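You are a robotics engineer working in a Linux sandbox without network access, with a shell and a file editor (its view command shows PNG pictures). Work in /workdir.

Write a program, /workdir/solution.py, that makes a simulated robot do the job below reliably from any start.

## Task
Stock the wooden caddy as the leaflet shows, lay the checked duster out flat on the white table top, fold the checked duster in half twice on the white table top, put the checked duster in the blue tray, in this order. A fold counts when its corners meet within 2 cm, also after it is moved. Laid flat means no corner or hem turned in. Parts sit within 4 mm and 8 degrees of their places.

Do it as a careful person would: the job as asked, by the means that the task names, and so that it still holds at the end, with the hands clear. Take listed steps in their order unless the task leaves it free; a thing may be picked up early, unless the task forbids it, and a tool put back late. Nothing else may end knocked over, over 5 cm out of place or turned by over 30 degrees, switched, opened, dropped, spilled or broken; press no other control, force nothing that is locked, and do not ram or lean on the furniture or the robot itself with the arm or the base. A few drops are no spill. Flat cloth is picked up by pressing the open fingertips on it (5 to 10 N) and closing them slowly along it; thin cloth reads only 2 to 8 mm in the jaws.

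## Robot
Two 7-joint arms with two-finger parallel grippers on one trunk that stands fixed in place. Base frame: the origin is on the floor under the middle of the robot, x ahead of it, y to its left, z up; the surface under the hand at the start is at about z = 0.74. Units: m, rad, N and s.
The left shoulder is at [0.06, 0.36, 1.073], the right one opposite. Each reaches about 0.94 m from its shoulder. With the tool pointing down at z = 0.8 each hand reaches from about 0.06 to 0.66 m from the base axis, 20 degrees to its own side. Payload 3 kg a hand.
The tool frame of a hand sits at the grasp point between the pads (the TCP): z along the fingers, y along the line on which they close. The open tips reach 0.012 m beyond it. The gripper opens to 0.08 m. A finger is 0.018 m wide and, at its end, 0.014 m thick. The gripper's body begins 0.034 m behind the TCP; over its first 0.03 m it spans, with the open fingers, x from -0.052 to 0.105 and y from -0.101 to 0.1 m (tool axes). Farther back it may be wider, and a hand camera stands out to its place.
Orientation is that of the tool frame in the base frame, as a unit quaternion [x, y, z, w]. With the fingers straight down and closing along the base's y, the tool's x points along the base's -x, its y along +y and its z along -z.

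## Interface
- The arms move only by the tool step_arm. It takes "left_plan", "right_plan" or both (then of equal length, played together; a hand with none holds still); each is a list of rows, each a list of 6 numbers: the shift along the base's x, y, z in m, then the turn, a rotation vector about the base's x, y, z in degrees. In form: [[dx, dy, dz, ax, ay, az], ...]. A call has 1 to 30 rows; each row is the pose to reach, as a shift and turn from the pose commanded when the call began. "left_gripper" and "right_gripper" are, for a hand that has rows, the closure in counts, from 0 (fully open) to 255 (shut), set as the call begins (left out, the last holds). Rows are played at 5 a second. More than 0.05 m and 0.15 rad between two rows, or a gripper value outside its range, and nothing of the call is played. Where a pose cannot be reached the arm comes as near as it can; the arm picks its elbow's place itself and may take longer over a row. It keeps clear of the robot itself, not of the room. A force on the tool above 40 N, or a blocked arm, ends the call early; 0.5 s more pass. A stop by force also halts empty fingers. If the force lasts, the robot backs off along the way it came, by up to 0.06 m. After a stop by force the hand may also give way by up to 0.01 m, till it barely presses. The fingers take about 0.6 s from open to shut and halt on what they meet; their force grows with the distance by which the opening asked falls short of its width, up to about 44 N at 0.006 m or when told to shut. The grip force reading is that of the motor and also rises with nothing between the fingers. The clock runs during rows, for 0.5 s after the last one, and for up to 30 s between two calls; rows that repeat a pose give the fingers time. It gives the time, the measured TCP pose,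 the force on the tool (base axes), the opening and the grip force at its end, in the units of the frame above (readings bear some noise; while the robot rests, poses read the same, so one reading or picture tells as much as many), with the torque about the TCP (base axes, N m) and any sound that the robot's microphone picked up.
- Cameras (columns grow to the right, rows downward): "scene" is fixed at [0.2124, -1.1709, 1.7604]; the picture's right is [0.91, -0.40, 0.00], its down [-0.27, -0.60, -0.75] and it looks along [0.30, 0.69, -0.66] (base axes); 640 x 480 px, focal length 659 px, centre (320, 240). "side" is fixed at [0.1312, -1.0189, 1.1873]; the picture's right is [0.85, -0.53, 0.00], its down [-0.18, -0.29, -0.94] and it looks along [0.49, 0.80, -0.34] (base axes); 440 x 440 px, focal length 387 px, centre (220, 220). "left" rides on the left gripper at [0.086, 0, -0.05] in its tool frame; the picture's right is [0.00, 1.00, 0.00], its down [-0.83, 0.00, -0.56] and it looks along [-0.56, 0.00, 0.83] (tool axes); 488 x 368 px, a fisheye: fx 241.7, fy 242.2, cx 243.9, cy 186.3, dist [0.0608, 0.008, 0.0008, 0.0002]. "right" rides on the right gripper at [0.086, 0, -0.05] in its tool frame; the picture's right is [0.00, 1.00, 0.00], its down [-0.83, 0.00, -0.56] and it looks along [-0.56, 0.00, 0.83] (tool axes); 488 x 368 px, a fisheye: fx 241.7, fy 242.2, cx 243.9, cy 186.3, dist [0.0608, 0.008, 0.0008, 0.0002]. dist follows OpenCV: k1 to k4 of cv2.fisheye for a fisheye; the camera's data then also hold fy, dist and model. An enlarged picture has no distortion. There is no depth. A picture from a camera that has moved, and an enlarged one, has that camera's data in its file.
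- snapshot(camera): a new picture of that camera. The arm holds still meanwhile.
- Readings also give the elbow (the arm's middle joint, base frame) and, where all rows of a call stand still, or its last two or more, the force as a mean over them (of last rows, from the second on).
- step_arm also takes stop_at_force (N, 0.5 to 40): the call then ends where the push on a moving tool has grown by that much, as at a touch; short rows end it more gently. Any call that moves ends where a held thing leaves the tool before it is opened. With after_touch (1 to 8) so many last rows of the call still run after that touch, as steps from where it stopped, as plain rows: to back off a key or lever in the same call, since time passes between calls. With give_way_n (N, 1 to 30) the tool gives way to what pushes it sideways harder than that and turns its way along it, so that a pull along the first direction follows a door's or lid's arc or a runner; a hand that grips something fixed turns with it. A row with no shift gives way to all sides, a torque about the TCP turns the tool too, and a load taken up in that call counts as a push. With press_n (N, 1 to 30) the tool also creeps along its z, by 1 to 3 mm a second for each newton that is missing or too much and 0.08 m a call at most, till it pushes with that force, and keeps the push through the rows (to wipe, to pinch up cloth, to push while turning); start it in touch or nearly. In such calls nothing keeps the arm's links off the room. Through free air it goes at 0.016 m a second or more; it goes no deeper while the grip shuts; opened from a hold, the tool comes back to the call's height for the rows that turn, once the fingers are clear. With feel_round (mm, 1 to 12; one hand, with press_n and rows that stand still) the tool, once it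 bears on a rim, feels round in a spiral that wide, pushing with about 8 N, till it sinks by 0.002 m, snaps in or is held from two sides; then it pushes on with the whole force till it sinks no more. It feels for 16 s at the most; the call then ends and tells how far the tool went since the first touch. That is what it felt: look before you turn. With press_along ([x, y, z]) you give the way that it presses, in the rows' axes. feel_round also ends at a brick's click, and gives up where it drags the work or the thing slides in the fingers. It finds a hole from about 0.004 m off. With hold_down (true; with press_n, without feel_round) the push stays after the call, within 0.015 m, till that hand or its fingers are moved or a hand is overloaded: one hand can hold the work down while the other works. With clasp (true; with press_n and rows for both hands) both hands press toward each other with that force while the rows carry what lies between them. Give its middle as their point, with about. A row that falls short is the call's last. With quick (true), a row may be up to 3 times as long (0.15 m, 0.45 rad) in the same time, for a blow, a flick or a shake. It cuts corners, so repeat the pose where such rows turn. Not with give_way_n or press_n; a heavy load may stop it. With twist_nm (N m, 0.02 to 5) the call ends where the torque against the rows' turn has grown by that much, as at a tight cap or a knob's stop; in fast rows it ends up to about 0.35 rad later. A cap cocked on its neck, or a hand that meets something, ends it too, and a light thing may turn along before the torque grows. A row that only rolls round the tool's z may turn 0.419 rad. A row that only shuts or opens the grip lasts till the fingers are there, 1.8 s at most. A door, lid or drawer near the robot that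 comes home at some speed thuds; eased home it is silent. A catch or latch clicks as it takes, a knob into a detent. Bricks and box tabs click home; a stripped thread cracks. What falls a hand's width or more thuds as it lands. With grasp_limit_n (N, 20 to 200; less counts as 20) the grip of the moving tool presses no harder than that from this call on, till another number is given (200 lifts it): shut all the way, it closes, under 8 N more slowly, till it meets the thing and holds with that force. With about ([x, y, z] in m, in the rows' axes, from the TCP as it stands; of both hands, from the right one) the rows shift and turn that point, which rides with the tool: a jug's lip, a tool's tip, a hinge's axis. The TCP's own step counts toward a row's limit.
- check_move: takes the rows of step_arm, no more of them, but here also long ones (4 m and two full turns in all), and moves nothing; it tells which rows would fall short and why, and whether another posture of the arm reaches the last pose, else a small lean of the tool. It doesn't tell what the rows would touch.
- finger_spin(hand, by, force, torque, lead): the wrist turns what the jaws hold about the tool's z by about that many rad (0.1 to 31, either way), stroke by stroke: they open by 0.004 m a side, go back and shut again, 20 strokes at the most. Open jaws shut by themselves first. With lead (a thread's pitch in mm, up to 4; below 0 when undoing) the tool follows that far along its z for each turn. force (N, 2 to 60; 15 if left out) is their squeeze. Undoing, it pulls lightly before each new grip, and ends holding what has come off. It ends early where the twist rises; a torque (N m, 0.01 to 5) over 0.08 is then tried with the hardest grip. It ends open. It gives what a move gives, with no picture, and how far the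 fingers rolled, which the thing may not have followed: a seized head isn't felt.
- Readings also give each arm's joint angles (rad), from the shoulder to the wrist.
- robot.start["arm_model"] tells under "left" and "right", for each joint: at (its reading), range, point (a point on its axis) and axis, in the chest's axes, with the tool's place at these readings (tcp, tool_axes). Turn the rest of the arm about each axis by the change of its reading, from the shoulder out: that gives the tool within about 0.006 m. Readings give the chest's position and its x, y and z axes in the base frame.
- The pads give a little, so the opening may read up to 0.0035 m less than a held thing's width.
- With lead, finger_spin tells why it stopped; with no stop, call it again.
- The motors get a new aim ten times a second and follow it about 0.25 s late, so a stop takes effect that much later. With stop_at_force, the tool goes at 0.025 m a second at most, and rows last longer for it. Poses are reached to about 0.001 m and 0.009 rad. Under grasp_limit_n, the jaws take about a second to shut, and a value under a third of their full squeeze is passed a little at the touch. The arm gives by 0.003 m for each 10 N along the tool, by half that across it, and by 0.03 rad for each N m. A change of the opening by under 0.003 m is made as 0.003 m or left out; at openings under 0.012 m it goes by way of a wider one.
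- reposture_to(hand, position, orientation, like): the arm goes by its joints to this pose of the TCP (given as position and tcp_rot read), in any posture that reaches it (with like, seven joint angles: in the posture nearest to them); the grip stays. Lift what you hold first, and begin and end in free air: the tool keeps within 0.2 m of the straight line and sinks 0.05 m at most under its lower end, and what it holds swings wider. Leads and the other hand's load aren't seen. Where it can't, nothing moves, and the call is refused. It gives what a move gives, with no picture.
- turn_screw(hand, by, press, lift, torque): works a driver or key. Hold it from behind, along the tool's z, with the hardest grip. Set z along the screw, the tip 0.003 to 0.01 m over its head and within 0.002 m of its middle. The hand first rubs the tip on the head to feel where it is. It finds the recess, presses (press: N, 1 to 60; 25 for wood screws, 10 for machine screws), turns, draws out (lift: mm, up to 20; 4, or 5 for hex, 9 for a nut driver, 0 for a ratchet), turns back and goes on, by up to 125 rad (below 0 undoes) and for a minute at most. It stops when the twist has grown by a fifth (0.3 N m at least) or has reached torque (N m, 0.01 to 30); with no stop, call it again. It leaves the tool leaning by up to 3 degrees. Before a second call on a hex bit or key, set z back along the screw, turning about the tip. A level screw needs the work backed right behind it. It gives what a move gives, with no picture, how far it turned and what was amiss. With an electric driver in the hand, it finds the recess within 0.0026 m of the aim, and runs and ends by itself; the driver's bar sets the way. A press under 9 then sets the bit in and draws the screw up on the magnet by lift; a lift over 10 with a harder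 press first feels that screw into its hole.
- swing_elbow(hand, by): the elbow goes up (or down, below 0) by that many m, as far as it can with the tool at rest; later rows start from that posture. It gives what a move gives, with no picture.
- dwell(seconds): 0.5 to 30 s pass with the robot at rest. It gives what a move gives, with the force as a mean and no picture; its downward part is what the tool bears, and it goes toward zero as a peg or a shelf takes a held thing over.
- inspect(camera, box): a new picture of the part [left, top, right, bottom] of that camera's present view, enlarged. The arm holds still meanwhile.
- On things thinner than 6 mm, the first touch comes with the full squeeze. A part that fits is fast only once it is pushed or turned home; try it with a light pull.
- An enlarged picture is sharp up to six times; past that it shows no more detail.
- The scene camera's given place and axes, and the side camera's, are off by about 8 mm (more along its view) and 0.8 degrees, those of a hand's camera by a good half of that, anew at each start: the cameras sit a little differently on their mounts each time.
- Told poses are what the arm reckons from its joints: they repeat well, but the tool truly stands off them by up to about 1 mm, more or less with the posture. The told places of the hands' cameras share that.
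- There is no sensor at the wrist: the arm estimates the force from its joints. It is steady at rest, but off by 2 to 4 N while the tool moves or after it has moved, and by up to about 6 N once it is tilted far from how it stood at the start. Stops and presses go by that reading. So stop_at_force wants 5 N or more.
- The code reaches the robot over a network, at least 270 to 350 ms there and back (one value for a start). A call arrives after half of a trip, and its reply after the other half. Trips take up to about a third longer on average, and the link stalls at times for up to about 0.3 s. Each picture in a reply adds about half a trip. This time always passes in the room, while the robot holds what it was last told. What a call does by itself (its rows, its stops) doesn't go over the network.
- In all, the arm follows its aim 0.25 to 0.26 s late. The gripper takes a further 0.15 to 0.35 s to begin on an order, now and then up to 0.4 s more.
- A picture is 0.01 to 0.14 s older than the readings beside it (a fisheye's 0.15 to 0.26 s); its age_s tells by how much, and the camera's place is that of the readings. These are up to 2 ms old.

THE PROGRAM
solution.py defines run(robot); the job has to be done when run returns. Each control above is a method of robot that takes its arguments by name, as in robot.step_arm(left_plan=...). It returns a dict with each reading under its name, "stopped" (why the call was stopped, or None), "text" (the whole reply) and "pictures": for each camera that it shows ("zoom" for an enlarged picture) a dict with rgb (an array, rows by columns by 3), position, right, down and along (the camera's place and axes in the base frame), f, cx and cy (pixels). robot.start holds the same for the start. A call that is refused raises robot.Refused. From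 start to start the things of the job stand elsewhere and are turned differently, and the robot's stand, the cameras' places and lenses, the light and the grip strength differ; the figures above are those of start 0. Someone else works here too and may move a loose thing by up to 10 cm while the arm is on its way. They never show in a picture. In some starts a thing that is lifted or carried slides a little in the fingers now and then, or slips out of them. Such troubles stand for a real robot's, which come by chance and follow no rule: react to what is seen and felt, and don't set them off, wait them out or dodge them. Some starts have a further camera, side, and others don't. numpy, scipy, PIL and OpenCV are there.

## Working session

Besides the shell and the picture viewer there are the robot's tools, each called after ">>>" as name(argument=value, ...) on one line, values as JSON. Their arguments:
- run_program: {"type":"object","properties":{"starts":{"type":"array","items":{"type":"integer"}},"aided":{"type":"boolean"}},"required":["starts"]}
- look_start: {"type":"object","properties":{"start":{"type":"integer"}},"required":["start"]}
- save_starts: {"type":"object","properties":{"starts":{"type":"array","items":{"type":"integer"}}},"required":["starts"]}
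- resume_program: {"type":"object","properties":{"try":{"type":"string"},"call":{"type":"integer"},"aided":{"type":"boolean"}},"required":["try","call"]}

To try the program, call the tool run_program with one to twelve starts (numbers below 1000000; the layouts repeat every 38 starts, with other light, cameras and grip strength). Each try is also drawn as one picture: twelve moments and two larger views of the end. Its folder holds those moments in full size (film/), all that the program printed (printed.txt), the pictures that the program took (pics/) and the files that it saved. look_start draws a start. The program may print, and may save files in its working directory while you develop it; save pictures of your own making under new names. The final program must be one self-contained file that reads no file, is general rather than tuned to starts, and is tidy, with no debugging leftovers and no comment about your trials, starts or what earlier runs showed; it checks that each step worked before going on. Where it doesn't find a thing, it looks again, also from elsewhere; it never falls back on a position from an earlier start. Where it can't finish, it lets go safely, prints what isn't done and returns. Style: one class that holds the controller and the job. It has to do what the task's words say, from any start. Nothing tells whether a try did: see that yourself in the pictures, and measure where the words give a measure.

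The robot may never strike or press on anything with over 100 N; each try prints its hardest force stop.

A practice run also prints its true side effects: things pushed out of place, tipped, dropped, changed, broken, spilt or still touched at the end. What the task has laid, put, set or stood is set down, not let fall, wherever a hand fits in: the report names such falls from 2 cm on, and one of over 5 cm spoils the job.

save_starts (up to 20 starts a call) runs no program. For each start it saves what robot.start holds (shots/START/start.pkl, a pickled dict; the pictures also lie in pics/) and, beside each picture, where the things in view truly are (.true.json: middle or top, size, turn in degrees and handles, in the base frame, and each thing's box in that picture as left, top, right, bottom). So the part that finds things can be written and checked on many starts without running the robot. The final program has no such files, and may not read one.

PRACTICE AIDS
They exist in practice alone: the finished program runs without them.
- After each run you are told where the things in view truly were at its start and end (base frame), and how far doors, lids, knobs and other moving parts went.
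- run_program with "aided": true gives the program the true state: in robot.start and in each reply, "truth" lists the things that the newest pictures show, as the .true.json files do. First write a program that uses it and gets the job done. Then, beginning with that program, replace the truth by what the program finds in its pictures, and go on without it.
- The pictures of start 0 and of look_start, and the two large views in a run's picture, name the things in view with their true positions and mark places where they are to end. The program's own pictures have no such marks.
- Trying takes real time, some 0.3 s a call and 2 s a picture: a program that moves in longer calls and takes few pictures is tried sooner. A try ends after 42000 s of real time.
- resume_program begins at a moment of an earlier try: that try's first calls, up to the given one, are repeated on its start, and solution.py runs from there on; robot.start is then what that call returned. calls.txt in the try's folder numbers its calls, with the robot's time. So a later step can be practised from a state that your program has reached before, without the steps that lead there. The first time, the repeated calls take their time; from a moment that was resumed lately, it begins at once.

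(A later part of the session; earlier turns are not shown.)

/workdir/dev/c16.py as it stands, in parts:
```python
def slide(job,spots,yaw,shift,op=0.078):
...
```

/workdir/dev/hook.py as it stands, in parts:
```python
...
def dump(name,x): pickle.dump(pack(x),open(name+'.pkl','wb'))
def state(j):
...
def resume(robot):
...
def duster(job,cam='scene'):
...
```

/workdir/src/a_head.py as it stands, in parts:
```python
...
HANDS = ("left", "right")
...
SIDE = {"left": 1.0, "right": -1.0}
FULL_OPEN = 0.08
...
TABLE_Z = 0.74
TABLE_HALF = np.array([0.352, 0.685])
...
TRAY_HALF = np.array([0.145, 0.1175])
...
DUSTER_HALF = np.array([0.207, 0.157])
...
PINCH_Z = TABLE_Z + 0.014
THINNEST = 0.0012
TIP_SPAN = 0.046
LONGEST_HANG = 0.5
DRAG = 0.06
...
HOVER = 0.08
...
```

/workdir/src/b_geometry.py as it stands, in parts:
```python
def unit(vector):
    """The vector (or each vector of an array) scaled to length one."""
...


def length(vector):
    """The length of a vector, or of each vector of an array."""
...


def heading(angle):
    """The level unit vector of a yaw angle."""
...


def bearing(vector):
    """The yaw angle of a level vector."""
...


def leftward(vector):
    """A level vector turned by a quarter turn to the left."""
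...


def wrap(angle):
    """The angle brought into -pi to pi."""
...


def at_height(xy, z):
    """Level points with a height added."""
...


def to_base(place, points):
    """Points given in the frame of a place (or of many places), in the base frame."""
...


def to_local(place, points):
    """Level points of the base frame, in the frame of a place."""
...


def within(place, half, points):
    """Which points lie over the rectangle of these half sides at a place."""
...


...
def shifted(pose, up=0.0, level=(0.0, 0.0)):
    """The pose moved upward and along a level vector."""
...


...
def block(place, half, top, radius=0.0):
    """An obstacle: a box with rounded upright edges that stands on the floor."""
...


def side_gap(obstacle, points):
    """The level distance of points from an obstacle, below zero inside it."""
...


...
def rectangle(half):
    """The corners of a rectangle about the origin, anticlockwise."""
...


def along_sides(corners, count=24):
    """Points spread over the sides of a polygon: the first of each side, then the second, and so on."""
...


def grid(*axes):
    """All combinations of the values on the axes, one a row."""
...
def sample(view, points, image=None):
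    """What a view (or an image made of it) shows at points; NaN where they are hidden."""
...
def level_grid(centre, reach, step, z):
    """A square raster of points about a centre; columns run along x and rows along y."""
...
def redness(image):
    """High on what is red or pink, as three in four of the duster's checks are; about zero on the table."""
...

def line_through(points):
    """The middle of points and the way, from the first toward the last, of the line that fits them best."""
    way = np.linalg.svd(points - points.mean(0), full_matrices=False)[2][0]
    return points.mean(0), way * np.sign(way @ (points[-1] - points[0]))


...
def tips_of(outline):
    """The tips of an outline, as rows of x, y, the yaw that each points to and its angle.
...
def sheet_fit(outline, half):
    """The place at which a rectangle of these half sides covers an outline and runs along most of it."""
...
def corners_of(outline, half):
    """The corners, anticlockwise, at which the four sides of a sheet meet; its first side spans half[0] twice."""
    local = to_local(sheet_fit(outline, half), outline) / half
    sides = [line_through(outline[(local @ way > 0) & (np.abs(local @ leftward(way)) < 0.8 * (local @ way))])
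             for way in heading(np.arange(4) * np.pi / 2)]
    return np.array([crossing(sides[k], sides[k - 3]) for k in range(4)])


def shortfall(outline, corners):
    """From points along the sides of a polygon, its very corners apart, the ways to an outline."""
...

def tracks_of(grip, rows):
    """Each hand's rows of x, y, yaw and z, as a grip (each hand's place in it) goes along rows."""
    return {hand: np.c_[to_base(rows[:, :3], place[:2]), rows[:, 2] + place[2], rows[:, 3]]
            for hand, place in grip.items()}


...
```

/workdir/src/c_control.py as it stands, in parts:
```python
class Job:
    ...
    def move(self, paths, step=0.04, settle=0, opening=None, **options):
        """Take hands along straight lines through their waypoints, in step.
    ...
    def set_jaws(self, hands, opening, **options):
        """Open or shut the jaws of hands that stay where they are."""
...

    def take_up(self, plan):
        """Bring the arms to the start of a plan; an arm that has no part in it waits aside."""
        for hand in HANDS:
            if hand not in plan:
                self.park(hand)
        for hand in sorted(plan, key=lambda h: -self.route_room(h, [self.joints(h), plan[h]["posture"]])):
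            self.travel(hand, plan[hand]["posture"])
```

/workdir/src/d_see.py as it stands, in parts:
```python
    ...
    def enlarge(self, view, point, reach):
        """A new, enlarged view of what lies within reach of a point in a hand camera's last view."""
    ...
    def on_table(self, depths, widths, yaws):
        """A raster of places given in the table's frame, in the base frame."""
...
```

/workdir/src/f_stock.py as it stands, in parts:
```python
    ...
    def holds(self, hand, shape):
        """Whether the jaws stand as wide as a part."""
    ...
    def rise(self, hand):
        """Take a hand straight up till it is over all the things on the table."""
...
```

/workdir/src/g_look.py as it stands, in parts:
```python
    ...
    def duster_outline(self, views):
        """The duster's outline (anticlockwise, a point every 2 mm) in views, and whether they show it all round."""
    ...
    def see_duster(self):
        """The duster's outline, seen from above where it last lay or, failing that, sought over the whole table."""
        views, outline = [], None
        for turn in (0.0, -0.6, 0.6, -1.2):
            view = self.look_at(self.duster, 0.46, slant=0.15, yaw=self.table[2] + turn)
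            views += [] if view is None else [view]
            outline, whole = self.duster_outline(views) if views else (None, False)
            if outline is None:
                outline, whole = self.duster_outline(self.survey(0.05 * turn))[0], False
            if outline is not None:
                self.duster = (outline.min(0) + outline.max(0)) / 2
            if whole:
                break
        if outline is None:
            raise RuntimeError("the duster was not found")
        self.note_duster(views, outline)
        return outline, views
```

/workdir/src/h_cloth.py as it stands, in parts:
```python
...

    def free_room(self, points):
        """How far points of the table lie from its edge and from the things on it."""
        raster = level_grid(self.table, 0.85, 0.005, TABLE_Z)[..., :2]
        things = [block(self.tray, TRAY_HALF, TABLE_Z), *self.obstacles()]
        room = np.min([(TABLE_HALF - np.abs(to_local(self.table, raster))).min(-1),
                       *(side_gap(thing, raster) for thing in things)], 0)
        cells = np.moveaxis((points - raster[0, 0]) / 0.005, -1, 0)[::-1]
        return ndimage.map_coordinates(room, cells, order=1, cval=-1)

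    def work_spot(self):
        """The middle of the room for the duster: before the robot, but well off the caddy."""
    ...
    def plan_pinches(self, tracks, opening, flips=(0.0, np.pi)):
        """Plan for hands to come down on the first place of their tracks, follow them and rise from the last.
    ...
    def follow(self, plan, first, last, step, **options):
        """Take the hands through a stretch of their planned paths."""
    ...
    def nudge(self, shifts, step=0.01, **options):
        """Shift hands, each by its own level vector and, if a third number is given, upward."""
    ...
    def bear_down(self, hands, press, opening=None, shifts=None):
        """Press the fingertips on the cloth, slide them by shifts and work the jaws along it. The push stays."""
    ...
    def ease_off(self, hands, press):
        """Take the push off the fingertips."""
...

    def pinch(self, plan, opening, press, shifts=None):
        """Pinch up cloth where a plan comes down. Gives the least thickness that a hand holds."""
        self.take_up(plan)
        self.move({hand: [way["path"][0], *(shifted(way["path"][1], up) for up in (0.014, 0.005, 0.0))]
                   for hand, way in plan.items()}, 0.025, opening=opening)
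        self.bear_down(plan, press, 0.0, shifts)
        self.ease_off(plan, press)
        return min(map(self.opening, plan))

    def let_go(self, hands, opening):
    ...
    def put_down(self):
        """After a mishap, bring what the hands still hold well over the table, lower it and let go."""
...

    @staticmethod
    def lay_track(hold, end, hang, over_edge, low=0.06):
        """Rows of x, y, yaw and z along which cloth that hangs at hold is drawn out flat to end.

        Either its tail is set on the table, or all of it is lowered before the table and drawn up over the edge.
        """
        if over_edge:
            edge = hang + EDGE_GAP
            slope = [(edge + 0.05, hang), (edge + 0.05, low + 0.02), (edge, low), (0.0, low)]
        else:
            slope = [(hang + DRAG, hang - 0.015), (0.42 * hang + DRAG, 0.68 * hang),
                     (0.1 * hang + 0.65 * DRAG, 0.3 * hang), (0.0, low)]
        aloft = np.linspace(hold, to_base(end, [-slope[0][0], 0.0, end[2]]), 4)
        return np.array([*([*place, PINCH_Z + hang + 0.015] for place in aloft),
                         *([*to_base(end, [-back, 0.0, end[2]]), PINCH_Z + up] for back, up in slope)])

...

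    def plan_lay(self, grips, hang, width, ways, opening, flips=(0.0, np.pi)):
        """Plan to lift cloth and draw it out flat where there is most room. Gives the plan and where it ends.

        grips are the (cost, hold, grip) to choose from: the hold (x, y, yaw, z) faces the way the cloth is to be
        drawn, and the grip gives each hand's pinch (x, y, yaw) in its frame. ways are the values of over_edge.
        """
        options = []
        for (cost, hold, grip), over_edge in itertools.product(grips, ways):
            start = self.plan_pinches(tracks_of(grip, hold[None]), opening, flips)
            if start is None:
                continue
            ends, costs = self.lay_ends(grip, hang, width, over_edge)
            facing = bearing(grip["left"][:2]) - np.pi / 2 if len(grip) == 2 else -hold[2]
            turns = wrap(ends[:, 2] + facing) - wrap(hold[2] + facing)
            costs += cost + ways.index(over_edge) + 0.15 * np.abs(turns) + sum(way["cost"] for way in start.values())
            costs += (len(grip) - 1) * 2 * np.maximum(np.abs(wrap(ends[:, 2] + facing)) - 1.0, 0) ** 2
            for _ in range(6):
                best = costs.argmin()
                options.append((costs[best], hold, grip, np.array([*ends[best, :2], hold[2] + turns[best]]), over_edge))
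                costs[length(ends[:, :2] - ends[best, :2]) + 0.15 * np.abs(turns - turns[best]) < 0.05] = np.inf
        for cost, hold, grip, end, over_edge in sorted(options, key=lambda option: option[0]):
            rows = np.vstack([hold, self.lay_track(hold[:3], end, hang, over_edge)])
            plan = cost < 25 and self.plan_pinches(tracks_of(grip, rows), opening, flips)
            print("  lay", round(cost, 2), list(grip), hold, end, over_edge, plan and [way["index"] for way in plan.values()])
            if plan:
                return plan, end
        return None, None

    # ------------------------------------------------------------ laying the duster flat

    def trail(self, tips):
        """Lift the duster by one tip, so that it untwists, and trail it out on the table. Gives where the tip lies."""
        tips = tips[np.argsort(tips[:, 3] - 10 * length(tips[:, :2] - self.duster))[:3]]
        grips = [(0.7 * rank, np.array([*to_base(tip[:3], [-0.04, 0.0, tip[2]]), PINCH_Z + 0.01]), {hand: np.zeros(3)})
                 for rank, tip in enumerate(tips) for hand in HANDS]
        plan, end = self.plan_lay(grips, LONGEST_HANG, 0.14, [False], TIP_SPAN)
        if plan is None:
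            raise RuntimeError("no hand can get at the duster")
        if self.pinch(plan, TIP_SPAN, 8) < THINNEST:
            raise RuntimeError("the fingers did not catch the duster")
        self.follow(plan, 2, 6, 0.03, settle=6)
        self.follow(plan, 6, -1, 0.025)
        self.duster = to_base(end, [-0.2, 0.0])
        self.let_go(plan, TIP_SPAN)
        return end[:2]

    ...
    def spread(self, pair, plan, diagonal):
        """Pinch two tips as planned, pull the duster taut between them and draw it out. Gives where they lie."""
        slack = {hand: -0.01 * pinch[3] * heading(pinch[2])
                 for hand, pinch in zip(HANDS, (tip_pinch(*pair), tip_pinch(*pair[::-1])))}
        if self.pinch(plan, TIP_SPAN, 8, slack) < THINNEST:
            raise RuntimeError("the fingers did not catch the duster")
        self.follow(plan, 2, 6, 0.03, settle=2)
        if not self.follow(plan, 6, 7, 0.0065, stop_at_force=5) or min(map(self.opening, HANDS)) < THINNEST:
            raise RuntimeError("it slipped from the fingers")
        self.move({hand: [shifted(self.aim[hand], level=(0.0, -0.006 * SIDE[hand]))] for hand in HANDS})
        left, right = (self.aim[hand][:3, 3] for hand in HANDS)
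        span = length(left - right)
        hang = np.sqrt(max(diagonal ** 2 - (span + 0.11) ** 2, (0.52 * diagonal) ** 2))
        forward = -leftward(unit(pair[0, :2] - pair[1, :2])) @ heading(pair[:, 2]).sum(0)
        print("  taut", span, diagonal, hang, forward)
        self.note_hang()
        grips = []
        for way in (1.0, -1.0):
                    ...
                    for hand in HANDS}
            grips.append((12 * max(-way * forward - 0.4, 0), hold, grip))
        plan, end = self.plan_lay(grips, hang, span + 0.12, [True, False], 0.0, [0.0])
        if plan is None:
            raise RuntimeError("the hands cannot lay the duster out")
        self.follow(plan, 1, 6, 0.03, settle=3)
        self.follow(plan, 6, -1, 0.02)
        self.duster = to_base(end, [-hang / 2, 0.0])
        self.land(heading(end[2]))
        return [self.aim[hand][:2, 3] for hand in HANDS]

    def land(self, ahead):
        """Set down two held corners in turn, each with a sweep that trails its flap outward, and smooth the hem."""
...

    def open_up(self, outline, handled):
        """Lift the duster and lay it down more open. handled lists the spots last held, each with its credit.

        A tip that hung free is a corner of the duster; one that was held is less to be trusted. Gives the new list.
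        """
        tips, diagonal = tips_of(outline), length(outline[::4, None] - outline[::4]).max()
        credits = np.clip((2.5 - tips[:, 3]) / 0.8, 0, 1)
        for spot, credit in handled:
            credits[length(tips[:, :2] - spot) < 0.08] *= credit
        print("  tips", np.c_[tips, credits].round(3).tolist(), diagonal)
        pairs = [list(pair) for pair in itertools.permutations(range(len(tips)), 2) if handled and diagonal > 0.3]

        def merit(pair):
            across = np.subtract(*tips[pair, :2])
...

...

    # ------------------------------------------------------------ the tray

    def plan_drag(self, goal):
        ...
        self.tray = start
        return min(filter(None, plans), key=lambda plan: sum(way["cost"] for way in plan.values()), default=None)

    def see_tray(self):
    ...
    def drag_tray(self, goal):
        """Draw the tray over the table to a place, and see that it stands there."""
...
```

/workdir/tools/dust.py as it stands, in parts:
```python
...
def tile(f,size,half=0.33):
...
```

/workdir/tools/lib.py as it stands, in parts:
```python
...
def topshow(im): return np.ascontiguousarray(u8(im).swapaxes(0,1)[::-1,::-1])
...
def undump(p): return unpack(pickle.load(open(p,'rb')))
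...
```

```bash
cd /workdir && sed -n 1,110p src/e_parts.py
```

```text
    # ------------------------------------------------------------ seeing the caddy and its parts

    def caddy_obstacles(self, without=None):
        """The caddy and the parts as obstacles; till the caddy is found, the whole table counts as that high."""
        if self.caddy is None:
            return [block(self.table, TABLE_HALF, POST_Z)]
        return [block(self.caddy, BOARD_HALF, BOARD_Z),
                block([*to_base(self.caddy, POST_XY), 0.0], (0, 0), POST_Z, POST_RADIUS),
                *(block([*to_base(self.caddy, part.spot)[:2], 0.0], (0, 0), PEG_Z, PEG_RADIUS)
                  for part in STOCK if part.shape is SPOOL),
                *(block_of(part) for part in self.loose + self.in_caddy() if part is not without),
                *([] if self.heap is None else [self.heap])]

    def in_caddy(self):
        """The parts that are seated, with their spots in the base frame."""
        return [part._replace(spot=to_base(self.caddy, part.spot)) for part in self.seated]

    def find_caddy(self, views, places):
        """Find the caddy by its pattern of colours, searching from places. Tells whether it was seen."""
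        marks = {"amber": [at_height(grid([-0.06, 0.0, 0.06], [-0.118, -0.06, 0.005, 0.063, 0.118]), BOARD_Z)]}
        for part in STOCK[:-3]:
            z = part.spot[2] + part.shape.height if part in self.seated else (part.spot[2] + BOARD_Z) / 2
            marks.setdefault(part.colour, []).append(circle([*part.spot[:2], z], 0.016 if part.shape.bore else 0.006, 6))
        layers = [(view, tint(view["image"], colour), np.vstack(points))
                  for colour, points in marks.items() for view in views if colour != "white"]

        def likeness(places, _):
            found = np.hstack([sample(view, to_base(places[:, None], points), image) for view, image, points in layers])
            return np.nansum(found, 1, keepdims=True) / np.maximum(np.isfinite(found).sum(1, keepdims=True), 35)

        place, marks = best_place(likeness, places, 0.016, 0.003, BOARD_HALF[1])
        self.contrast = marks
        if marks[0] > 0.5:
            self.caddy = place
        return marks[0] > 0.5

    def fit_caddy(self, view):
        """The caddy's exact pose in a view, or None if it is not seen about where it stood."""
        outline = along_sides(at_height(rectangle(BOARD_HALF), BOARD_Z))
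        strokes = [np.stack([outline[:-4], outline[4:]], 1), rim([*POST_XY, POST_Z], POST_RADIUS - 0.0025, 20)]
        for part in STOCK:
            if part.shape is SPOOL:
                strokes.append(rim(part.spot, DISC_RADIUS))
            if part.shape is POT:
                strokes += [rim([*part.spot[:2], BOARD_Z], HOLE_RADIUS), rim([DOT_X, part.spot[1], BOARD_Z], DOT_RADIUS)]
        start = upright([*self.caddy[:2], 0.0], self.caddy[2])
        pose, share = fit_edges(view, np.vstack(strokes), start, (0.005, 0.005, 0, 0, 0, 0.05))
        self.share = share
        if share < 0.35:
            return None
        self.caddy = np.array([*pose[:2, 3], bearing(pose[:2, 0])])
        return pose

    def find_heap(self, views):
        """Find the crumpled duster, as the largest patch of reddish checks, and keep it as an obstacle."""
        spots = level_grid(self.table, 0.78, 0.004, TABLE_Z + 0.02)
        votes = []
        for view in views:
            vote = sample(view, spots, reddish(view["image"]) * ~self.on_leaflet(view))
            votes.append(np.where(unit(view["frame"][:3, 3] - spots)[..., 2] > 0.65, vote - 0.4, np.nan))
        checks = (np.nansum(votes, 0) > 0) & within(self.table, TABLE_HALF, spots) & ~within(self.caddy, BOARD_HALF, spots)
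        patches, count = ndimage.label(ndimage.binary_closing(checks, iterations=2))
        if count:
            patch = patches == 1 + np.bincount(patches.ravel())[1:].argmax()
            middle, sides, turn = cv2.minAreaRect(np.float32(spots[patch, :2]))
            self.heap = block([*middle, np.radians(turn)], np.array(sides) / 2 - 0.03, HEAP_Z, 0.035)

    def accounted_for(self, view, colour):
        """The pixels of a view where things already known may show a colour."""
        hulls = [hull_of(part) for part in self.loose + self.in_caddy() if colour in (part.colour, "white")]
        for part in STOCK:
            if part.colour == colour and part.shape is not ROLL:
                radius = DISC_RADIUS if part.shape is SPOOL else HOLE_RADIUS
                hulls.append(circle(to_base(self.caddy, [*part.spot[:2], BOARD_Z]), radius + 0.002))
            if part[:2] == (colour, POT):
                hulls.append(circle(to_base(self.caddy, [DOT_X, part.spot[1], BOARD_Z]), DOT_RADIUS + 0.002))
        if colour == "amber":
            hulls += [hull_of_block(wood) for wood in self.caddy_obstacles()[:6]]
        if colour == "blue":
            hulls.append(hull_of_block(block(self.tray, TRAY_HALF, TABLE_Z + TRAY_HEIGHT), 0.005))
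        if colour in ("red", "white") and self.heap is not None:
            hulls.append(hull_of_block(self.heap))
        beyond_table = colour in ("blue", "white") and ~within(self.table, TABLE_HALF - 0.006, ground(view))
        return covered(view, hulls) | beyond_table

    def on_leaflet(self, view):
        """The pixels of a view that the leaflet takes up."""
        return covered(view, [] if self.leaflet is None else [to_base(self.leaflet, along_sides(self.leaflet_card()))])

    def part_marks(self, view, raster, colour, shape):
        """How well a view bears out that a part's top lies at each point of a 2 mm raster; NaN if it cannot tell."""
        share = tint(view["image"], colour) * (colour == "white" or ~self.accounted_for(view, colour))
        layers = np.dstack([share, view["image"].max(-1), self.on_leaflet(view)])
        share, value, on_card = np.moveaxis(np.nan_to_num(sample(view, raster, layers), nan=-1.0), -1, 0)
        usable = (value >= 0) & (unit(view["frame"][:3, 3] - raster)[..., 2] > 0.55)
        if self.leaflet is not None:
            usable &= (on_card <= 0) | (to_local(self.leaflet, raster)[..., 0] < 0.01)
        radius, bore = shape.radius / 0.002, shape.bore / 0.002
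        face = (bore + 1 if bore else -1, radius - 1)
        light = np.maximum(ring_mean(value, *face), 1)
        if colour == "white":
            beyond = np.clip((ring_mean(value, radius + 1, radius + 3) / light - 0.8) / 0.3, 0, 1)
        else:
            beyond = ring_mean(share, radius + 1, radius + 3)
        if shape is SPOOL:
            middle = np.clip(1.5 * ring_mean(value, -1, bore - 1) / light - 0.6, 0, 1)
        else:
            middle = ring_mean(share, -1, bore - 1) if bore else np.abs(ring_mean(value, -1, 2) / light - 1)
        usable = ring_mean(np.float32(usable), -1, radius + 2) > 0.98
        usable &= within(self.table, TABLE_HALF - 0.005, raster) & ~within(self.caddy, BOARD_HALF, raster)
```

```bash
cd /workdir && python3 - <<'E'
s=open('src/h_cloth.py').read()
a=s.index("    # ------------------------------------------------------------ laying the duster flat"); b=s.index("    # ------------------------------------------------------------ the tray")
h,i,t=s[:a],s[a:b],s[b:]
h=h.replace('''    def free_room(self, points):
        """How far points of the table lie from its edge and from the things on it."""''','''    def free_room(self, points, overhang=0.0):
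        """How far points lie from the things on the table and from its edge, which they may pass by overhang."""''')
h=h.replace("room = np.min([(TABLE_HALF - np.abs","room = np.min([(TABLE_HALF + overhang - np.abs")
h=h.replace("def lay_track(hold, end, hang, over_edge, low=0.06):","def lay_track(hold, end, hang, over_edge, low):")
h=h.replace("def plan_lay(self, grips, hang, width, ways, opening, flips=(0.0, np.pi)):","def plan_lay(self, grips, hang, width, ways, opening, flips=(0.0, np.pi), low=0.06):")
h=h.replace("self.lay_track(hold[:3], end, hang, over_edge)","self.lay_track(hold[:3], end, hang, over_edge, low)")
h=h.replace('''    def pinch(self, plan, opening, press, shifts=None):
        """Pinch up cloth where a plan comes down. Gives the least thickness that a hand holds."""
        self.take_up(plan)
        self.move({hand: [way["path"][0], *(shifted(way["path"][1], up) for up in (0.014, 0.005, 0.0))]
                   for hand, way in plan.items()}, 0.025, opening=opening)
''','''    def come_down(self, plan, opening):
        """Bring the open fingers down to the first place of a plan."""
        self.take_up(plan)
        self.move({hand: [way["path"][0], *(shifted(way["path"][1], up) for up in (0.014, 0.005, 0.0))]
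                   for hand, way in plan.items()}, 0.025, opening=opening)

    def pinch(self, plan, opening, press, shifts=None):
        """Pinch up cloth where a plan comes down."""
        self.come_down(plan, opening)
''').replace('''        return min(map(self.opening, plan))
''','''        self.check_hold(plan)

    def check_hold(self, hands):
        """Make sure that hands have cloth in their jaws."""
        if min(map(self.opening, hands)) < THINNEST:
            raise RuntimeError("it is not in the fingers")

    def unpinch(self, hands, opening, press):
        """Spread a pinch out again on what lies under it, and rise."""
        self.bear_down(hands, press, opening)
        self.ease_off(hands, press)
        self.nudge(dict.fromkeys(hands, (0, 0, HOVER)), 0.025)
''')
open('src/h_cloth.py','w').write("\n"+h)
i=i.replace('''        if self.pinch(plan, TIP_SPAN, 8) < THINNEST:
            raise RuntimeError("the fingers did not catch the duster")
''','''        self.pinch(plan, TIP_SPAN, 8)
''').replace('''        if self.pinch(plan, TIP_SPAN, 8, slack) < THINNEST:
            raise RuntimeError("the fingers did not catch the duster")
''','''        self.pinch(plan, TIP_SPAN, 8, slack)
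''').replace('''        if not self.follow(plan, 6, 7, 0.0065, stop_at_force=5) or min(map(self.opening, HANDS)) < THINNEST:
            raise RuntimeError("it slipped from the fingers")
''','''        self.follow(plan, 6, 7, 0.0065, stop_at_force=5)
        self.check_hold(HANDS)
''')
a=i.index("        self.land(heading(end[2]))"); b=i.index("    def open_up")
i=i[:a]+'''        self.nudge({hand: (0, 0, PINCH_Z + 0.008 - self.aim[hand][2, 3]) for hand in HANDS}, 0.015)
        self.unpinch(HANDS, TIP_SPAN, 7)
        return [self.aim[hand][:2, 3] for hand in HANDS]

'''+i[b:]+'''    def slide(self, corners, shifts):
        """Press on the middle of the open duster and slide it by shifts, each as far as there is room.

        The table draws out what is turned under at the trailing side. Gives the whole shift.
        """
        moved, spots = np.zeros(2), [corners.mean(0)]
        for shift in shifts:
            steps = moved + np.linspace(0, 1, 21)[:, None] * shift
            room = self.free_room(along_sides(corners) + steps[:, None], OVERHANG).min(1)
            moved = steps[np.cumprod(room >= min(room[0], 0.015) - 0.003).sum() - 1]
            spots.append(spots[0] + moved)
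        track = np.array([[*spot, self.table[2], PINCH_Z + 0.008] for spot in spots])
        plan = self.cheapest(self.plan_pinches({hand: track}, FULL_OPEN) for hand in HANDS)
        self.come_down(plan, FULL_OPEN)
        for shift in np.diff(spots, axis=0):
            self.bear_down(plan, 7, shifts=dict.fromkeys(plan, shift))
        self.ease_off(plan, 7)
        self.nudge(dict.fromkeys(plan, (0, 0, HOVER)), 0.025)
        self.duster = spots[-1]
        return moved

    def lay_flat(self):
        """Open the duster up till it lies flat with room about it. Gives its corners."""
        handled, slides = [], 0
        for _ in range(24):
            outline = self.see_duster()
            corners = to_base(sheet_fit(outline, DUSTER_HALF), rectangle(DUSTER_HALF))
            lack = max(shortfall(outline, corners), key=length)
            opened, flat = length(lack) < 0.09, lies_flat(outline)
            homeward = self.work_spot() - corners.mean(0)
            print("  flat", flat, lack, homeward, self.free_room(corners).min())
            try:
                if opened and not flat and slides < 3:
                    shifts, slides = [-0.06 * unit(lack), 0.17 * unit(lack)], slides + 1
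                elif opened and length(homeward) > 0.035:
                    shifts = [homeward]
                elif flat:
                    return corners_of(outline, DUSTER_HALF)
                else:
                    handled, slides = self.open_up(outline, handled), 0
                    continue
                moved = self.slide(corners, shifts)
                handled = [(spot + moved, credit) for spot, credit in handled]
            except RuntimeError as trouble:
                print(f"Trouble in laying the duster out: {trouble}")
                self.put_down()
                handled, slides = [(self.duster, 1.0)] * bool(opened), 3
        raise RuntimeError("it would not lie flat")

'''
open('src/i_flat.py','w').write(i)
t=t.replace('''        return min(filter(None, plans), key=lambda plan: sum(way["cost"] for way in plan.values()), default=None)
''','''        return self.cheapest(plans)
''').replace('''            if plan is None:
                raise RuntimeError("no hand can move the tray there")
''','')
f='''    # ------------------------------------------------------------ folding

    @staticmethod
    def ridge_grip(width):
        """The grip of two hands that pinch up one ridge near both ends of a line across cloth of a width."""
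        return {hand: np.array([0.0, SIDE[hand] * (width / 2 - 0.02), np.pi / 2]) for hand in HANDS}

    def fold(self, corners, half):
        """Lift a sheet by the line that halves its first side, and draw it up over the table's edge, folded.

        half gives the half sides that it is to have then. Gives its corners, as they are seen.
        """
        ends = (corners + np.roll(corners, -1, 0))[::2] / 2
        width, hang = length(ends[0] - ends[1]), 2 * half[1]
        grips = [(0.0, np.array([*ends.mean(0), wrap(bearing(ends[0] - ends[1]) + turn), PINCH_Z + 0.006]),
                  self.ridge_grip(width)) for turn in (np.pi / 2, -np.pi / 2)]
        plan, end = self.plan_lay(grips, hang, width, [True], FOLD_SPAN, low=0.012)
        if plan is None:
            raise RuntimeError("the hands cannot fold it where it lies")
        self.pinch(plan, FOLD_SPAN, 10)
        self.follow(plan, 2, 6, 0.02, settle=4)
        self.check_hold(plan)
        self.follow(plan, 6, -1, 0.015)
        self.duster = to_base(end, [-hang / 2, 0.0])
        self.set_jaws(plan, 0.024)
        for shift in ((0, 0, 0.006), 0.05 * heading(end[2]), (0, 0, HOVER)):
            self.nudge(dict.fromkeys(plan, shift))
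        return self.see_folded(half)

    def see_folded(self, half):
        """The corners of the folded duster. Its size must be what layers that meet give it."""
        corners = corners_of(self.see_duster(), half)
        excess = length(corners - np.roll(corners, -1, 0)) - np.tile(2 * half, 2)
        print("  excess", excess * 1000)
        if np.abs(excess).max() > 0.03:
            raise RuntimeError("its corners do not meet")
        return corners

'''
t+='''
    def plan_stow(self, corners, tray):
        """Plan to pinch the folded duster behind its last fold and draw it in over the near rim of a tray."""
        near = max((corners[:2], corners[2:]), key=lambda side: -side.sum(0) @ heading(self.table[2]))
        yaw = bearing(leftward(near[1] - near[0]))
        hold = to_base([*near.mean(0), yaw], [0.099, to_local([*near.mean(0), yaw], corners.mean(0))[1], yaw])
        yaw += wrap(2 * (tray[2] - yaw)) / 2
        wall = to_base([*tray[:2], yaw], [-TRAY_HALF[0], 0.0, yaw])
        rows = [[*to_base(place, [ahead, 0.0, place[2]]), PINCH_Z + up] for place, ahead, up in (
            (hold, 0.0, 0.007), (hold, -0.018, 0.05), (hold, -0.03, 0.116), (wall, -0.04, 0.116), (wall, -0.04, 0.071),
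            (wall, 0.0, 0.066), (wall, 0.04, 0.04), (wall, 0.09, 0.03), (wall, 0.19, 0.028), (wall, 0.172, 0.011))]
        now, self.tray = self.tray, tray
        plan = self.plan_pinches(tracks_of(self.ridge_grip(DUSTER_HALF[0]), np.array(rows)), STACK_SPAN)
        self.tray = now
        return plan

    def stow(self, corners, home):
        """Put the folded duster in the tray: at its home if both hands get there, else beside the duster."""
        along = to_local(self.table, corners)[:, 1].min() - TRAY_HALF[1]
        for place in [home, *self.on_table([-0.19, -0.15], along - np.array([0.03, 0.06]), [0.0, -0.2, -0.4])]:
            if side_gap(block(place, TRAY_HALF, 0), along_sides(corners)).min() > 0.02 and self.plan_stow(corners, place):
                break
        else:
            raise RuntimeError("the hands cannot reach into the tray")
        self.drag_tray(place)
        plan = self.cheapest([self.plan_stow(self.see_folded(DUSTER_HALF / 2), self.tray)])
        self.pinch(plan, STACK_SPAN, 12)
        self.follow(plan, 2, 6, 0.02, settle=2)
        self.check_hold(plan)
        self.follow(plan, 6, -2, 0.015)
        self.follow(plan, -2, -1, 0.008)
        self.duster = self.tray[:2]
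        self.unpinch(plan, STACK_SPAN, 12)
        if not within(self.tray, TRAY_HALF + 0.005, self.see_folded(DUSTER_HALF / 2)).all():
            raise RuntimeError("it does not lie in the tray")
'''
open('src/j_fold.py','w').write(f+t)
s=open('src/c_control.py').read()
s=s.replace('''    def take_up(self, plan):''','''    @staticmethod
    def cheapest(plans):
        """The cheapest of plans, of which some may be None."""
        best = min(filter(None, plans), key=lambda plan: sum(way["cost"] for way in plan.values()), default=None)
        if best is None:
            raise RuntimeError("no hand can get there")
        return best

    def take_up(self, plan):''')
open('src/c_control.py','w').write(s)
s=open('src/a_head.py').read()
s=s.replace("TIP_SPAN = 0.046\n","TIP_SPAN, FOLD_SPAN, STACK_SPAN = 0.046, 0.07, 0.076\nOVERHANG = 0.075\n")
open('src/a_head.py','w').write(s)
s=open('src/b_geometry.py').read()
s=s.replace('''    local = to_local(sheet_fit(outline, half), outline) / half
''','''    outline = hull_line(outline)
    local = to_local(sheet_fit(outline, half), outline) / half
''').replace('''def line_through(points):''','''def hull_line(outline):
    """The outline with its bays bridged."""
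    hull = outline[cv2.convexHull(np.float32(outline), returnPoints=False)[:, 0]]
    return np.vstack([np.linspace(start, end, 1 + int(length(end - start) / 0.002), endpoint=False)
                      for start, end in zip(hull, np.roll(hull, -1, 0))])


def line_through(points):''').replace('''def tracks_of(grip, rows):''','''def lies_flat(outline):
    """Whether an outline has the duster's whole size, straight hems and all four corners."""
    corners = corners_of(outline, DUSTER_HALF)
    excess = length(corners - np.roll(corners, -1, 0)) - np.tile(2 * DUSTER_HALF, 2)
    print("  lies", excess * 1000, length(shortfall(outline, corners)).max(), length(shortfall(hull_line(outline), corners)).max())
    return (np.abs(excess).max() < 0.016 and length(shortfall(outline, corners)).max() < 0.016
            and length(shortfall(hull_line(outline), corners)).max() < 0.006)


def tracks_of(grip, rows):''')
open('src/b_geometry.py','w').write(s)
s=open('src/g_look.py').read()
s=s.replace('''            if whole:
                break
''','''            if whole:
                close = [self.enlarge(view, at_height(self.duster, TABLE_Z), length(outline - self.duster).max() + 0.02)]
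                sharp, whole = self.duster_outline(close)
                outline, views = (sharp, close) if whole else (outline, views)
                break
''').replace("        return outline, views\n","        return outline\n")
open('src/g_look.py','w').write(s)
E
tail -n 1 runs/049_start0/calls.txt && python3 tools/states.py runs/049_start0 && cat > dev/c17.py <<'E'
def run(robot):
    job=resume(robot)
    try:
        C=job.lay_flat()
        C=job.fold(C,DUSTER_HALF[::-1]/[1,2])
        C=job.fold(C,DUSTER_HALF/2)
        job.stow(C,job.home); job.drag_tray(job.home)
    except Exception: traceback.print_exc(file=sys.stdout)
    dump('state',state(job))
E
tools/build.sh dev/hook.py dev/states.py dev/c17.py
cat > tools/brief.sh <<'E'
cd /workdir; for r in ${1:-$(ls -d runs/* | tail -1)}; do echo $r; grep -v "^#[0-9]* [0-9./]* \(snap\|insp\|repo\)" $r/log.txt | grep "${2:-^[^#]\|stopped\|left the}" | grep -v "MOVED\|  held\|  left \[\|  sits\|  plan \|SLID\|stop_at_force" | sed 's/np.float64//g;s/np.int64//g' | cut -c1-${3:-180}; done
E
chmod +x tools/brief.sh
```

```text
364 746.0 s snapshot
```

>>> resume_program(try="049_start0", call=364, aided=true)

```text
start 0: the program ran to its end; ended at 1088 s after 134 calls; force stops 0; side effects: sk cloth is still touched; picture: runs/050_start0/film.png
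truly, at the start (base frame, m): wooden caddy middle [0.66, 0.216, 0.78], turned -86.0 degrees; white sleeving spool middle [0.523, 0.24, 0.762], turned -17.0 degrees; red sleeving spool middle [0.424, 0.304, 0.762], turned -158.0 degrees; yellow sleeving spool middle [0.492, 0.041, 0.762], turned -63.0 degrees; green sleeving spool middle [0.713, 0.41, 0.762], turned 6.0 degrees; blue terminal pot middle [0.446, 0.237, 0.764], turned -117.0 degrees; red terminal pot middle [0.526, 0.165, 0.764], turned -179.0 degrees; yellow terminal pot middle [0.65, 0.507, 0.764], turned 78.0 degrees; amber tape roll middle [0.53, 0.38, 0.749], turned -110.0 degrees; amber tape roll middle [0.468, 0.496, 0.749], turned 65.0 degrees; amber tape roll middle [0.574, 0.499, 0.749], turned 162.0 degrees; checked duster middle [0.627, -0.164, 0.765], its own corners [[0.549, -0.064, 0.743], [0.617, -0.151, 0.741], [0.72, -0.239, 0.741], [0.623, -0.098, 0.775]], 17% lying open; white table top top [0.723, -0.097, 0.74], turned -88.0 degrees; tray top [0.619, -0.489, 0.744], turned -104.0 degrees; blue tray middle [0.619, -0.489, 0.757], turned -104.0 degrees; caddy leaflet middle [0.916, 0.292, 0.873], turned -89.0 degrees
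truly, at the end (base frame, m): wooden caddy middle [0.664, 0.212, 0.78], turned -89.0 degrees; white sleeving spool middle [0.699, 0.304, 0.78], turned -11.0 degrees; red sleeving spool middle [0.699, 0.243, 0.78], turned -161.0 degrees; yellow sleeving spool middle [0.7, 0.181, 0.78], turned -67.0 degrees; green sleeving spool middle [0.7, 0.12, 0.78], turned -27.0 degrees; blue terminal pot middle [0.636, 0.306, 0.77], turned -95.0 degrees; red terminal pot middle [0.636, 0.248, 0.77], turned 171.0 degrees; yellow terminal pot middle [0.636, 0.193, 0.77], turned -13.0 degrees; amber tape roll middle [0.634, 0.123, 0.767], turned -139.0 degrees; amber tape roll middle [0.634, 0.124, 0.786], turned 20.0 degrees; amber tape roll middle [0.635, 0.124, 0.805], turned 122.0 degrees; checked duster middle [0.612, -0.09, 0.747], its own corners [[0.507, -0.243, 0.76], [0.411, 0.031, 0.75], [0.817, 0.03, 0.744], [0.776, -0.12, 0.746]], 66% lying open; white table top top [0.723, -0.097, 0.74], turned -88.0 degrees; tray top [0.596, -0.644, 0.744], turned -88.0 degrees
```

```bash
cd /workdir && tools/brief.sh; r=$(ls -d runs/* | tail -1); python3 tools/outl.py 4 320 $r/dust*
```

```text
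runs/050_start0
  DUSTER 1 [[0.76, -0.007], [0.451, -0.007], [0.456, -0.412], [0.762, -0.408]] adj [309. 405. 306. 401.] 0.751 0.97
  lies [ -1.8699   3.5788 -10.764   -2.0038] 0.009878835518452755 0.006763490006834642
  flat False [ 0.0032 -0.015 ] [-0.0545 -0.0099] 0.06808737342313163
  DUSTER 2 [[0.779, -0.104], [0.472, -0.104], [0.475, -0.508], [0.781, -0.505]] adj [307. 404. 306. 401.] 0.751 0.95
  lies [ -1.1677   4.3997 -10.6225  -1.916 ] 0.009837252215456992 0.007809615105952593
  flat False [-0.0081  0.0113] [-0.0746  0.0974] 0.007863621040160602
  DUSTER 3 [[0.705, -0.01], [0.394, -0.016], [0.423, -0.392], [0.687, -0.372]] adj [311. 377. 265. 363.] 0.769 0.83
  lies [-35.7977 -28.1885 -42.6534   1.9493] 0.01997903177387842 0.014880816172607496
  flat False [-0.0391  0.0471] [-0.0109  0.0028] 0.021972619804472883
  DUSTER 4 [[0.686, -0.001], [0.377, 0.049], [0.379, -0.322], [0.626, -0.292]] adj [313. 371. 249. 297.] 0.766 0.72
  lies [-39.0195 -50.3875 -94.3077  15.2541] 0.039398945324035074 0.0244871850400392
  flat False [-0.0254  0.1027] [ 0.0382 -0.0393] -0.05171942085863329
  tips [[0.629, -0.291, -0.726, 1.521, 1.0], [0.692, -0.0, 0.368, 1.218, 1.0], [0.378, 0.048, 2.234, 1.582, 1.0], [0.377, -0.322, -2.157, 1.572, 1.0]] 0.4365646372305598
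  lay 0.92 ['right'] [ 0.6549 -0.0144  0.3678  0.764 ] [ 0.6078 -0.4237 -1.3513] False [(6)]
  DUSTER 5 [[0.62, -0.46], [0.514, -0.294], [0.537, 0.012], [0.543, -0.179]] adj [197. 307. 191. 291.] 0.777 0.45
  lies [   2.7552   -3.3355 -187.0512  -64.3421] 0.049126278564129724 0.04773843529203358
  flat False [0.1427 0.148 ] [ 0.0452 -0.0035] -0.06626386818830404
  tips [[0.573, 0.021, 1.398, 1.582, 1.0], [0.623, -0.439, -1.44, 0.893, 0.5]] 0.4623205555584966
  pair [0, 1] 1.8994173154065574 [(0.04140648422140143), (0.03394875568521631)]
  taut 0.40840061214449713 0.4623205555584966 0.24040668889041825 0.29950742276758224
  lay 0.61 ['left', 'right'] [ 0.5481 -0.2136  0.      1.1341] [ 0.6422 -0.222   0.0449] True [(0), (2)]
  DUSTER 6 [[0.593, -0.443], [0.521, -0.319], [0.615, 0.034], [0.487, -0.156]] adj [144. 365. 229. 306.] 0.767 0.43
  lies [ 13.1807   8.9543 -73.9529  18.3878] 0.10238804983947297 0.10238804983947297
  flat False [-0.1891  0.0012] [-0.0971  0.0046] 0.018668476021052358
  tips [[0.629, 0.036, 1.899, 1.187, 0.7], [0.494, -0.154, -3.091, 1.721, 0.973], [0.523, -0.316, -2.696, 1.625, 1.0], [0.597, -0.442, -1.928, 0.702, 0.35]] 0.4800271992022897
  pair [0, 2] 2.7958036354797073 [(0.44395711195597726), (0.02505913458594481)]
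  taut 0.2798011436717155 0.4800271992022897 0.2801449274326011 -1.3211384919518163
  lay 1.84 ['left', 'right'] [ 0.5482 -0.2143  3.1416  1.134 ] [ 0.4572 -0.1902  3.1865] False [(0), (0)]
  DUSTER 7 [[0.732, -0.354], [0.424, -0.364], [0.446, 0.012], [0.507, -0.221]] adj [308. 377. 241. 261.] 0.772 0.46
  lies [ 38.0545  -2.2183 -84.997  -99.0686] 0.06937366719368845 0.06937366719368845
  flat False [-0.1872 -0.1736] [-0.0262 -0.0544] 0.028965078499217336
  tips [[0.727, -0.352, -0.402, 1.088, 1.0], [0.452, 0.008, 1.276, 0.686, 0.49], [0.423, -0.361, -2.521, 1.6, 0.7]] 0.4565641672427471
  pair [0, 2] 2.5102138212291285 None
  pair [2, 0] 2.5044751967356342 [(1.694659726777541), (0.8626833475574003)]
  taut 0.1970086292526294 0.4565641672427471 0.3379297861605051 -0.9754526818423198
  lay 2.64 ['left', 'right'] [ 0.5481 -0.2136  3.1416  1.1347] [ 0.4554 -0.1503  3.1865] False [(0), (0)]
  DUSTER 8 [[0.445, -0.3], [0.441, -0.011], [0.814, -0.007], [0.781, -0.178]] adj [289. 373. 174. 357.] 0.777 0.72
  lies [-64.7696 -65.0116  -7.1999 -11.0454] 0.03100813397031914 0.02034103677522126
  flat False [-0.0008  0.0762] [-0.0462 -0.0622] -0.0003450784130370272
  DUSTER 9 [[0.438, -0.25], [0.414, 0.05], [0.816, 0.026], [0.783, -0.122]] adj [301. 403. 152. 368.] 0.779 0.71
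  lies [-44.8092  -2.3742  11.6347 -91.0161] 0.05068940544530814 0.04624511259238315
  flat False [0.0039 0.0994] [-0.0453 -0.1038] -0.00569583088505345
  tips [[0.783, -0.185, -0.886, 1.817, 0.853], [0.809, 0.031, 0.814, 1.604, 1.0], [0.412, 0.051, 2.419, 1.608, 0.49], [0.442, -0.246, -1.708, 0.899, 0.7]] 0.4622954225015043
  pair [0, 3] 2.5709704438227354 [(8.665169608162122), (0.8647956922881522)]
Trouble in laying the duster out: it is not in the fingers
Traceback (most recent call last):
  File "solution.py", line 1944, in lay_flat
    handled, slides = self.open_up(outline, handled), 0
                      ~~~~~~~~~~~~^^^^^^^^^^^^^^^^^^
  File "solution.py", line 1902, in open_up
    return list(zip(self.spread(tips[pair], plan, max(diagonal, 0.44)), 0.7 * credits[pair]))
                    ~~~~~~~~~~~^^^^^^^^^^^^^^^^^^^^^^^^^^^^^^^^^^^^^^^
  File "solution.py", line 1854, in spread
    self.pinch(plan, TIP_SPAN, 8, slack)
    ~~~~~~~~~~^^^^^^^^^^^^^^^^^^^^^^^^^^
  File "solution.py", line 1723, in pinch
    self.check_hold(plan)
    ~~~~~~~~~~~~~~~^^^^^^
  File "solution.py", line 1728, in check_hold
    raise RuntimeError("it is not in the fingers")
RuntimeError: it is not in the fingers
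During handling of the above exception, another exception occurred:
Traceback (most recent call last):
  File "solution.py", line 2132, in run
    C=job.lay_flat()
  File "solution.py", line 1950, in lay_flat
    self.put_down()
    ~~~~~~~~~~~~~^^
  File "solution.py", line 1751, in put_down
    self.move({hand: [shifted(self.aim[hand], up, inward) for up in (0.01, -sink)] for hand in hands}, 0.025)
    ~~~~~~~~~^^^^^^^^^^^^^^^^^^^^^^^^^^^^^^^^^^^^^^^^^^^^^^^^^^^^^^^^^^^^^^^^^^^^^^^^^^^^^^^^^^^^^^^^^^^^^^^^
  File "solution.py", line 596, in move
    raise RuntimeError(reply["stopped"] or "a pose was out of reach")
RuntimeError: a pose was out of reach
```

View /workdir/view/a.png

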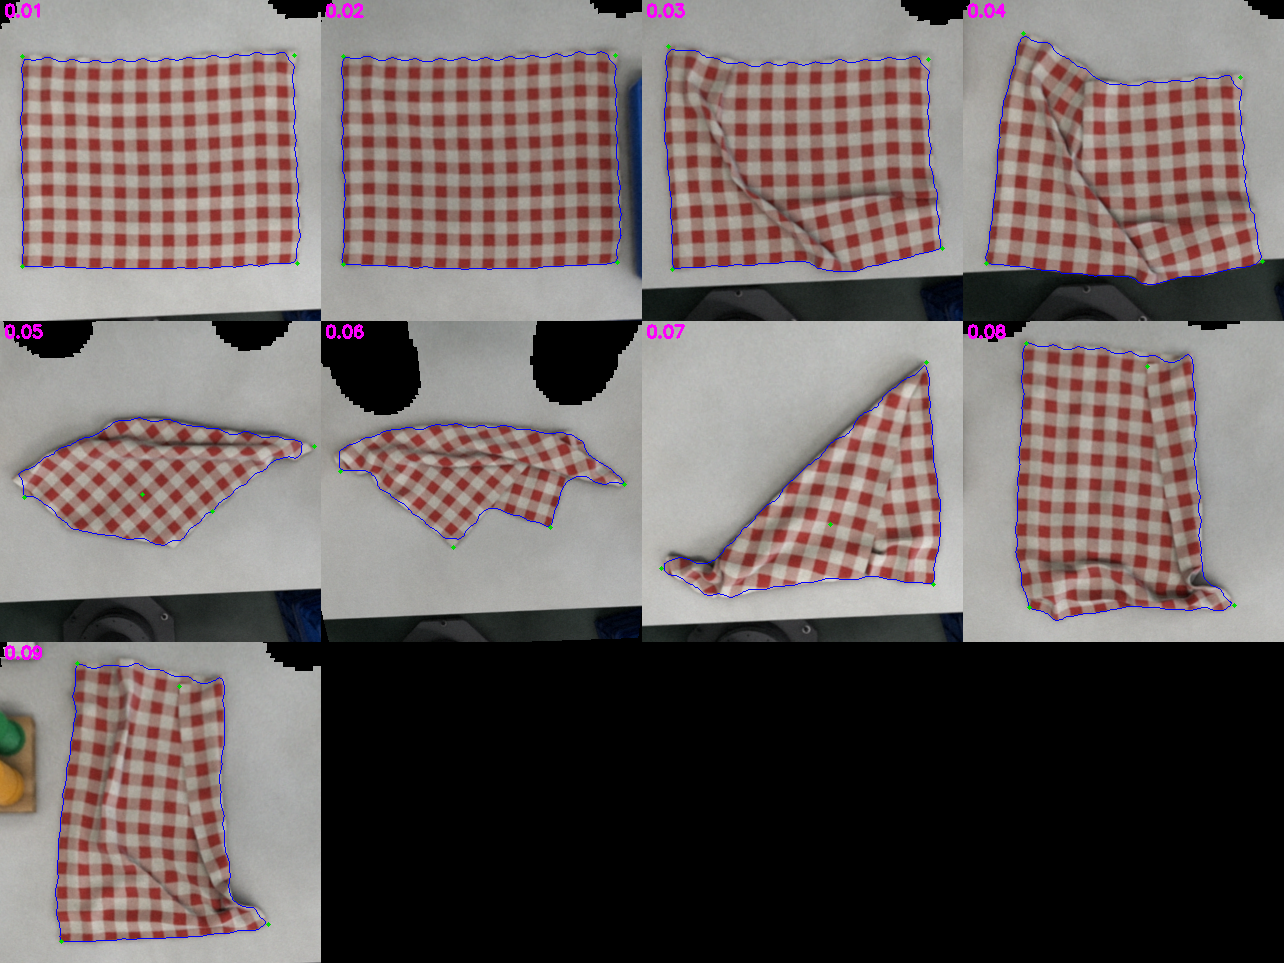

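```bash
cd /workdir && cat > /tmp/t4.py <<'E'
exec(open('/workdir/tools/lib.py').read())
def weave(view,start,end):
    band=grid(np.arange(0,length(end-start),0.002),np.linspace(-0.03,0.03,31)).reshape(-1,31,2)
    red=np.nan_to_num(sample(view,at_height(to_base([*start,bearing(end-start)],band),TABLE_Z+0.002),redness(view['image'])))
    a,b=np.gradient(ndimage.gaussian_filter(red,1.0))
    return np.average(np.cos(4*np.arctan2(a,b)),weights=a*a+b*b)
T=[]
for f in ['runs/050_start0/dust0%d.pkl'%k for k in (1,5,6,7,8)]+['runs/042_start0/dust03.pkl']:
    D=undump(f); O=D['outline']; v=D['views'][-1]; tips=tips_of(O); C=np.array(D['truth']['own_corners'])[:,:2]
    ids=[str(length(C-t[:2]).argmin()) if length(C-t[:2]).min()<0.05 else '-' for t in tips]
    print(f[5:],' '.join('%s%s:%.2f/%.2f'%(ids[i],ids[j],length(tips[i,:2]-tips[j,:2]),weave(v,tips[i,:2],tips[j,:2])) for i,j in itertools.combinations(range(len(tips)),2) if length(tips[i,:2]-tips[j,:2])>0.25))
    R=level_grid((O.min(0)+O.max(0))/2,0.28,0.0014,TABLE_Z+0.002); im=np.log(sample(v,R)+8); w=ndimage.gaussian_filter(im[...,0]-im[...,2],1.2); w-=np.nanpercentile(w,25)
    T.append(topshow(np.dstack([100+w*2500]*3)))
montage(T[:3],3,'/workdir/view/a.png')
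E
python3 /tmp/t4.py
```

```text
050_start0/dust01.pkl 30:0.40/0.31 31:0.51/-0.23 32:0.31/0.27 01:0.31/0.20 02:0.51/-0.21 12:0.41/0.31
050_start0/dust05.pkl 20:0.46/-0.13
050_start0/dust06.pkl 21:0.37/0.10 20:0.48/-0.01 30:0.31/-0.24
050_start0/dust07.pkl 02:0.45/-0.07 01:0.30/0.24 21:0.37/0.20
050_start0/dust08.pkl -1:0.42/-0.13 -0:0.34/0.30 21:0.38/0.28 20:0.47/-0.21 10:0.28/0.20
042_start0/dust03.pkl 20:0.47/0.04 21:0.40/0.06
```

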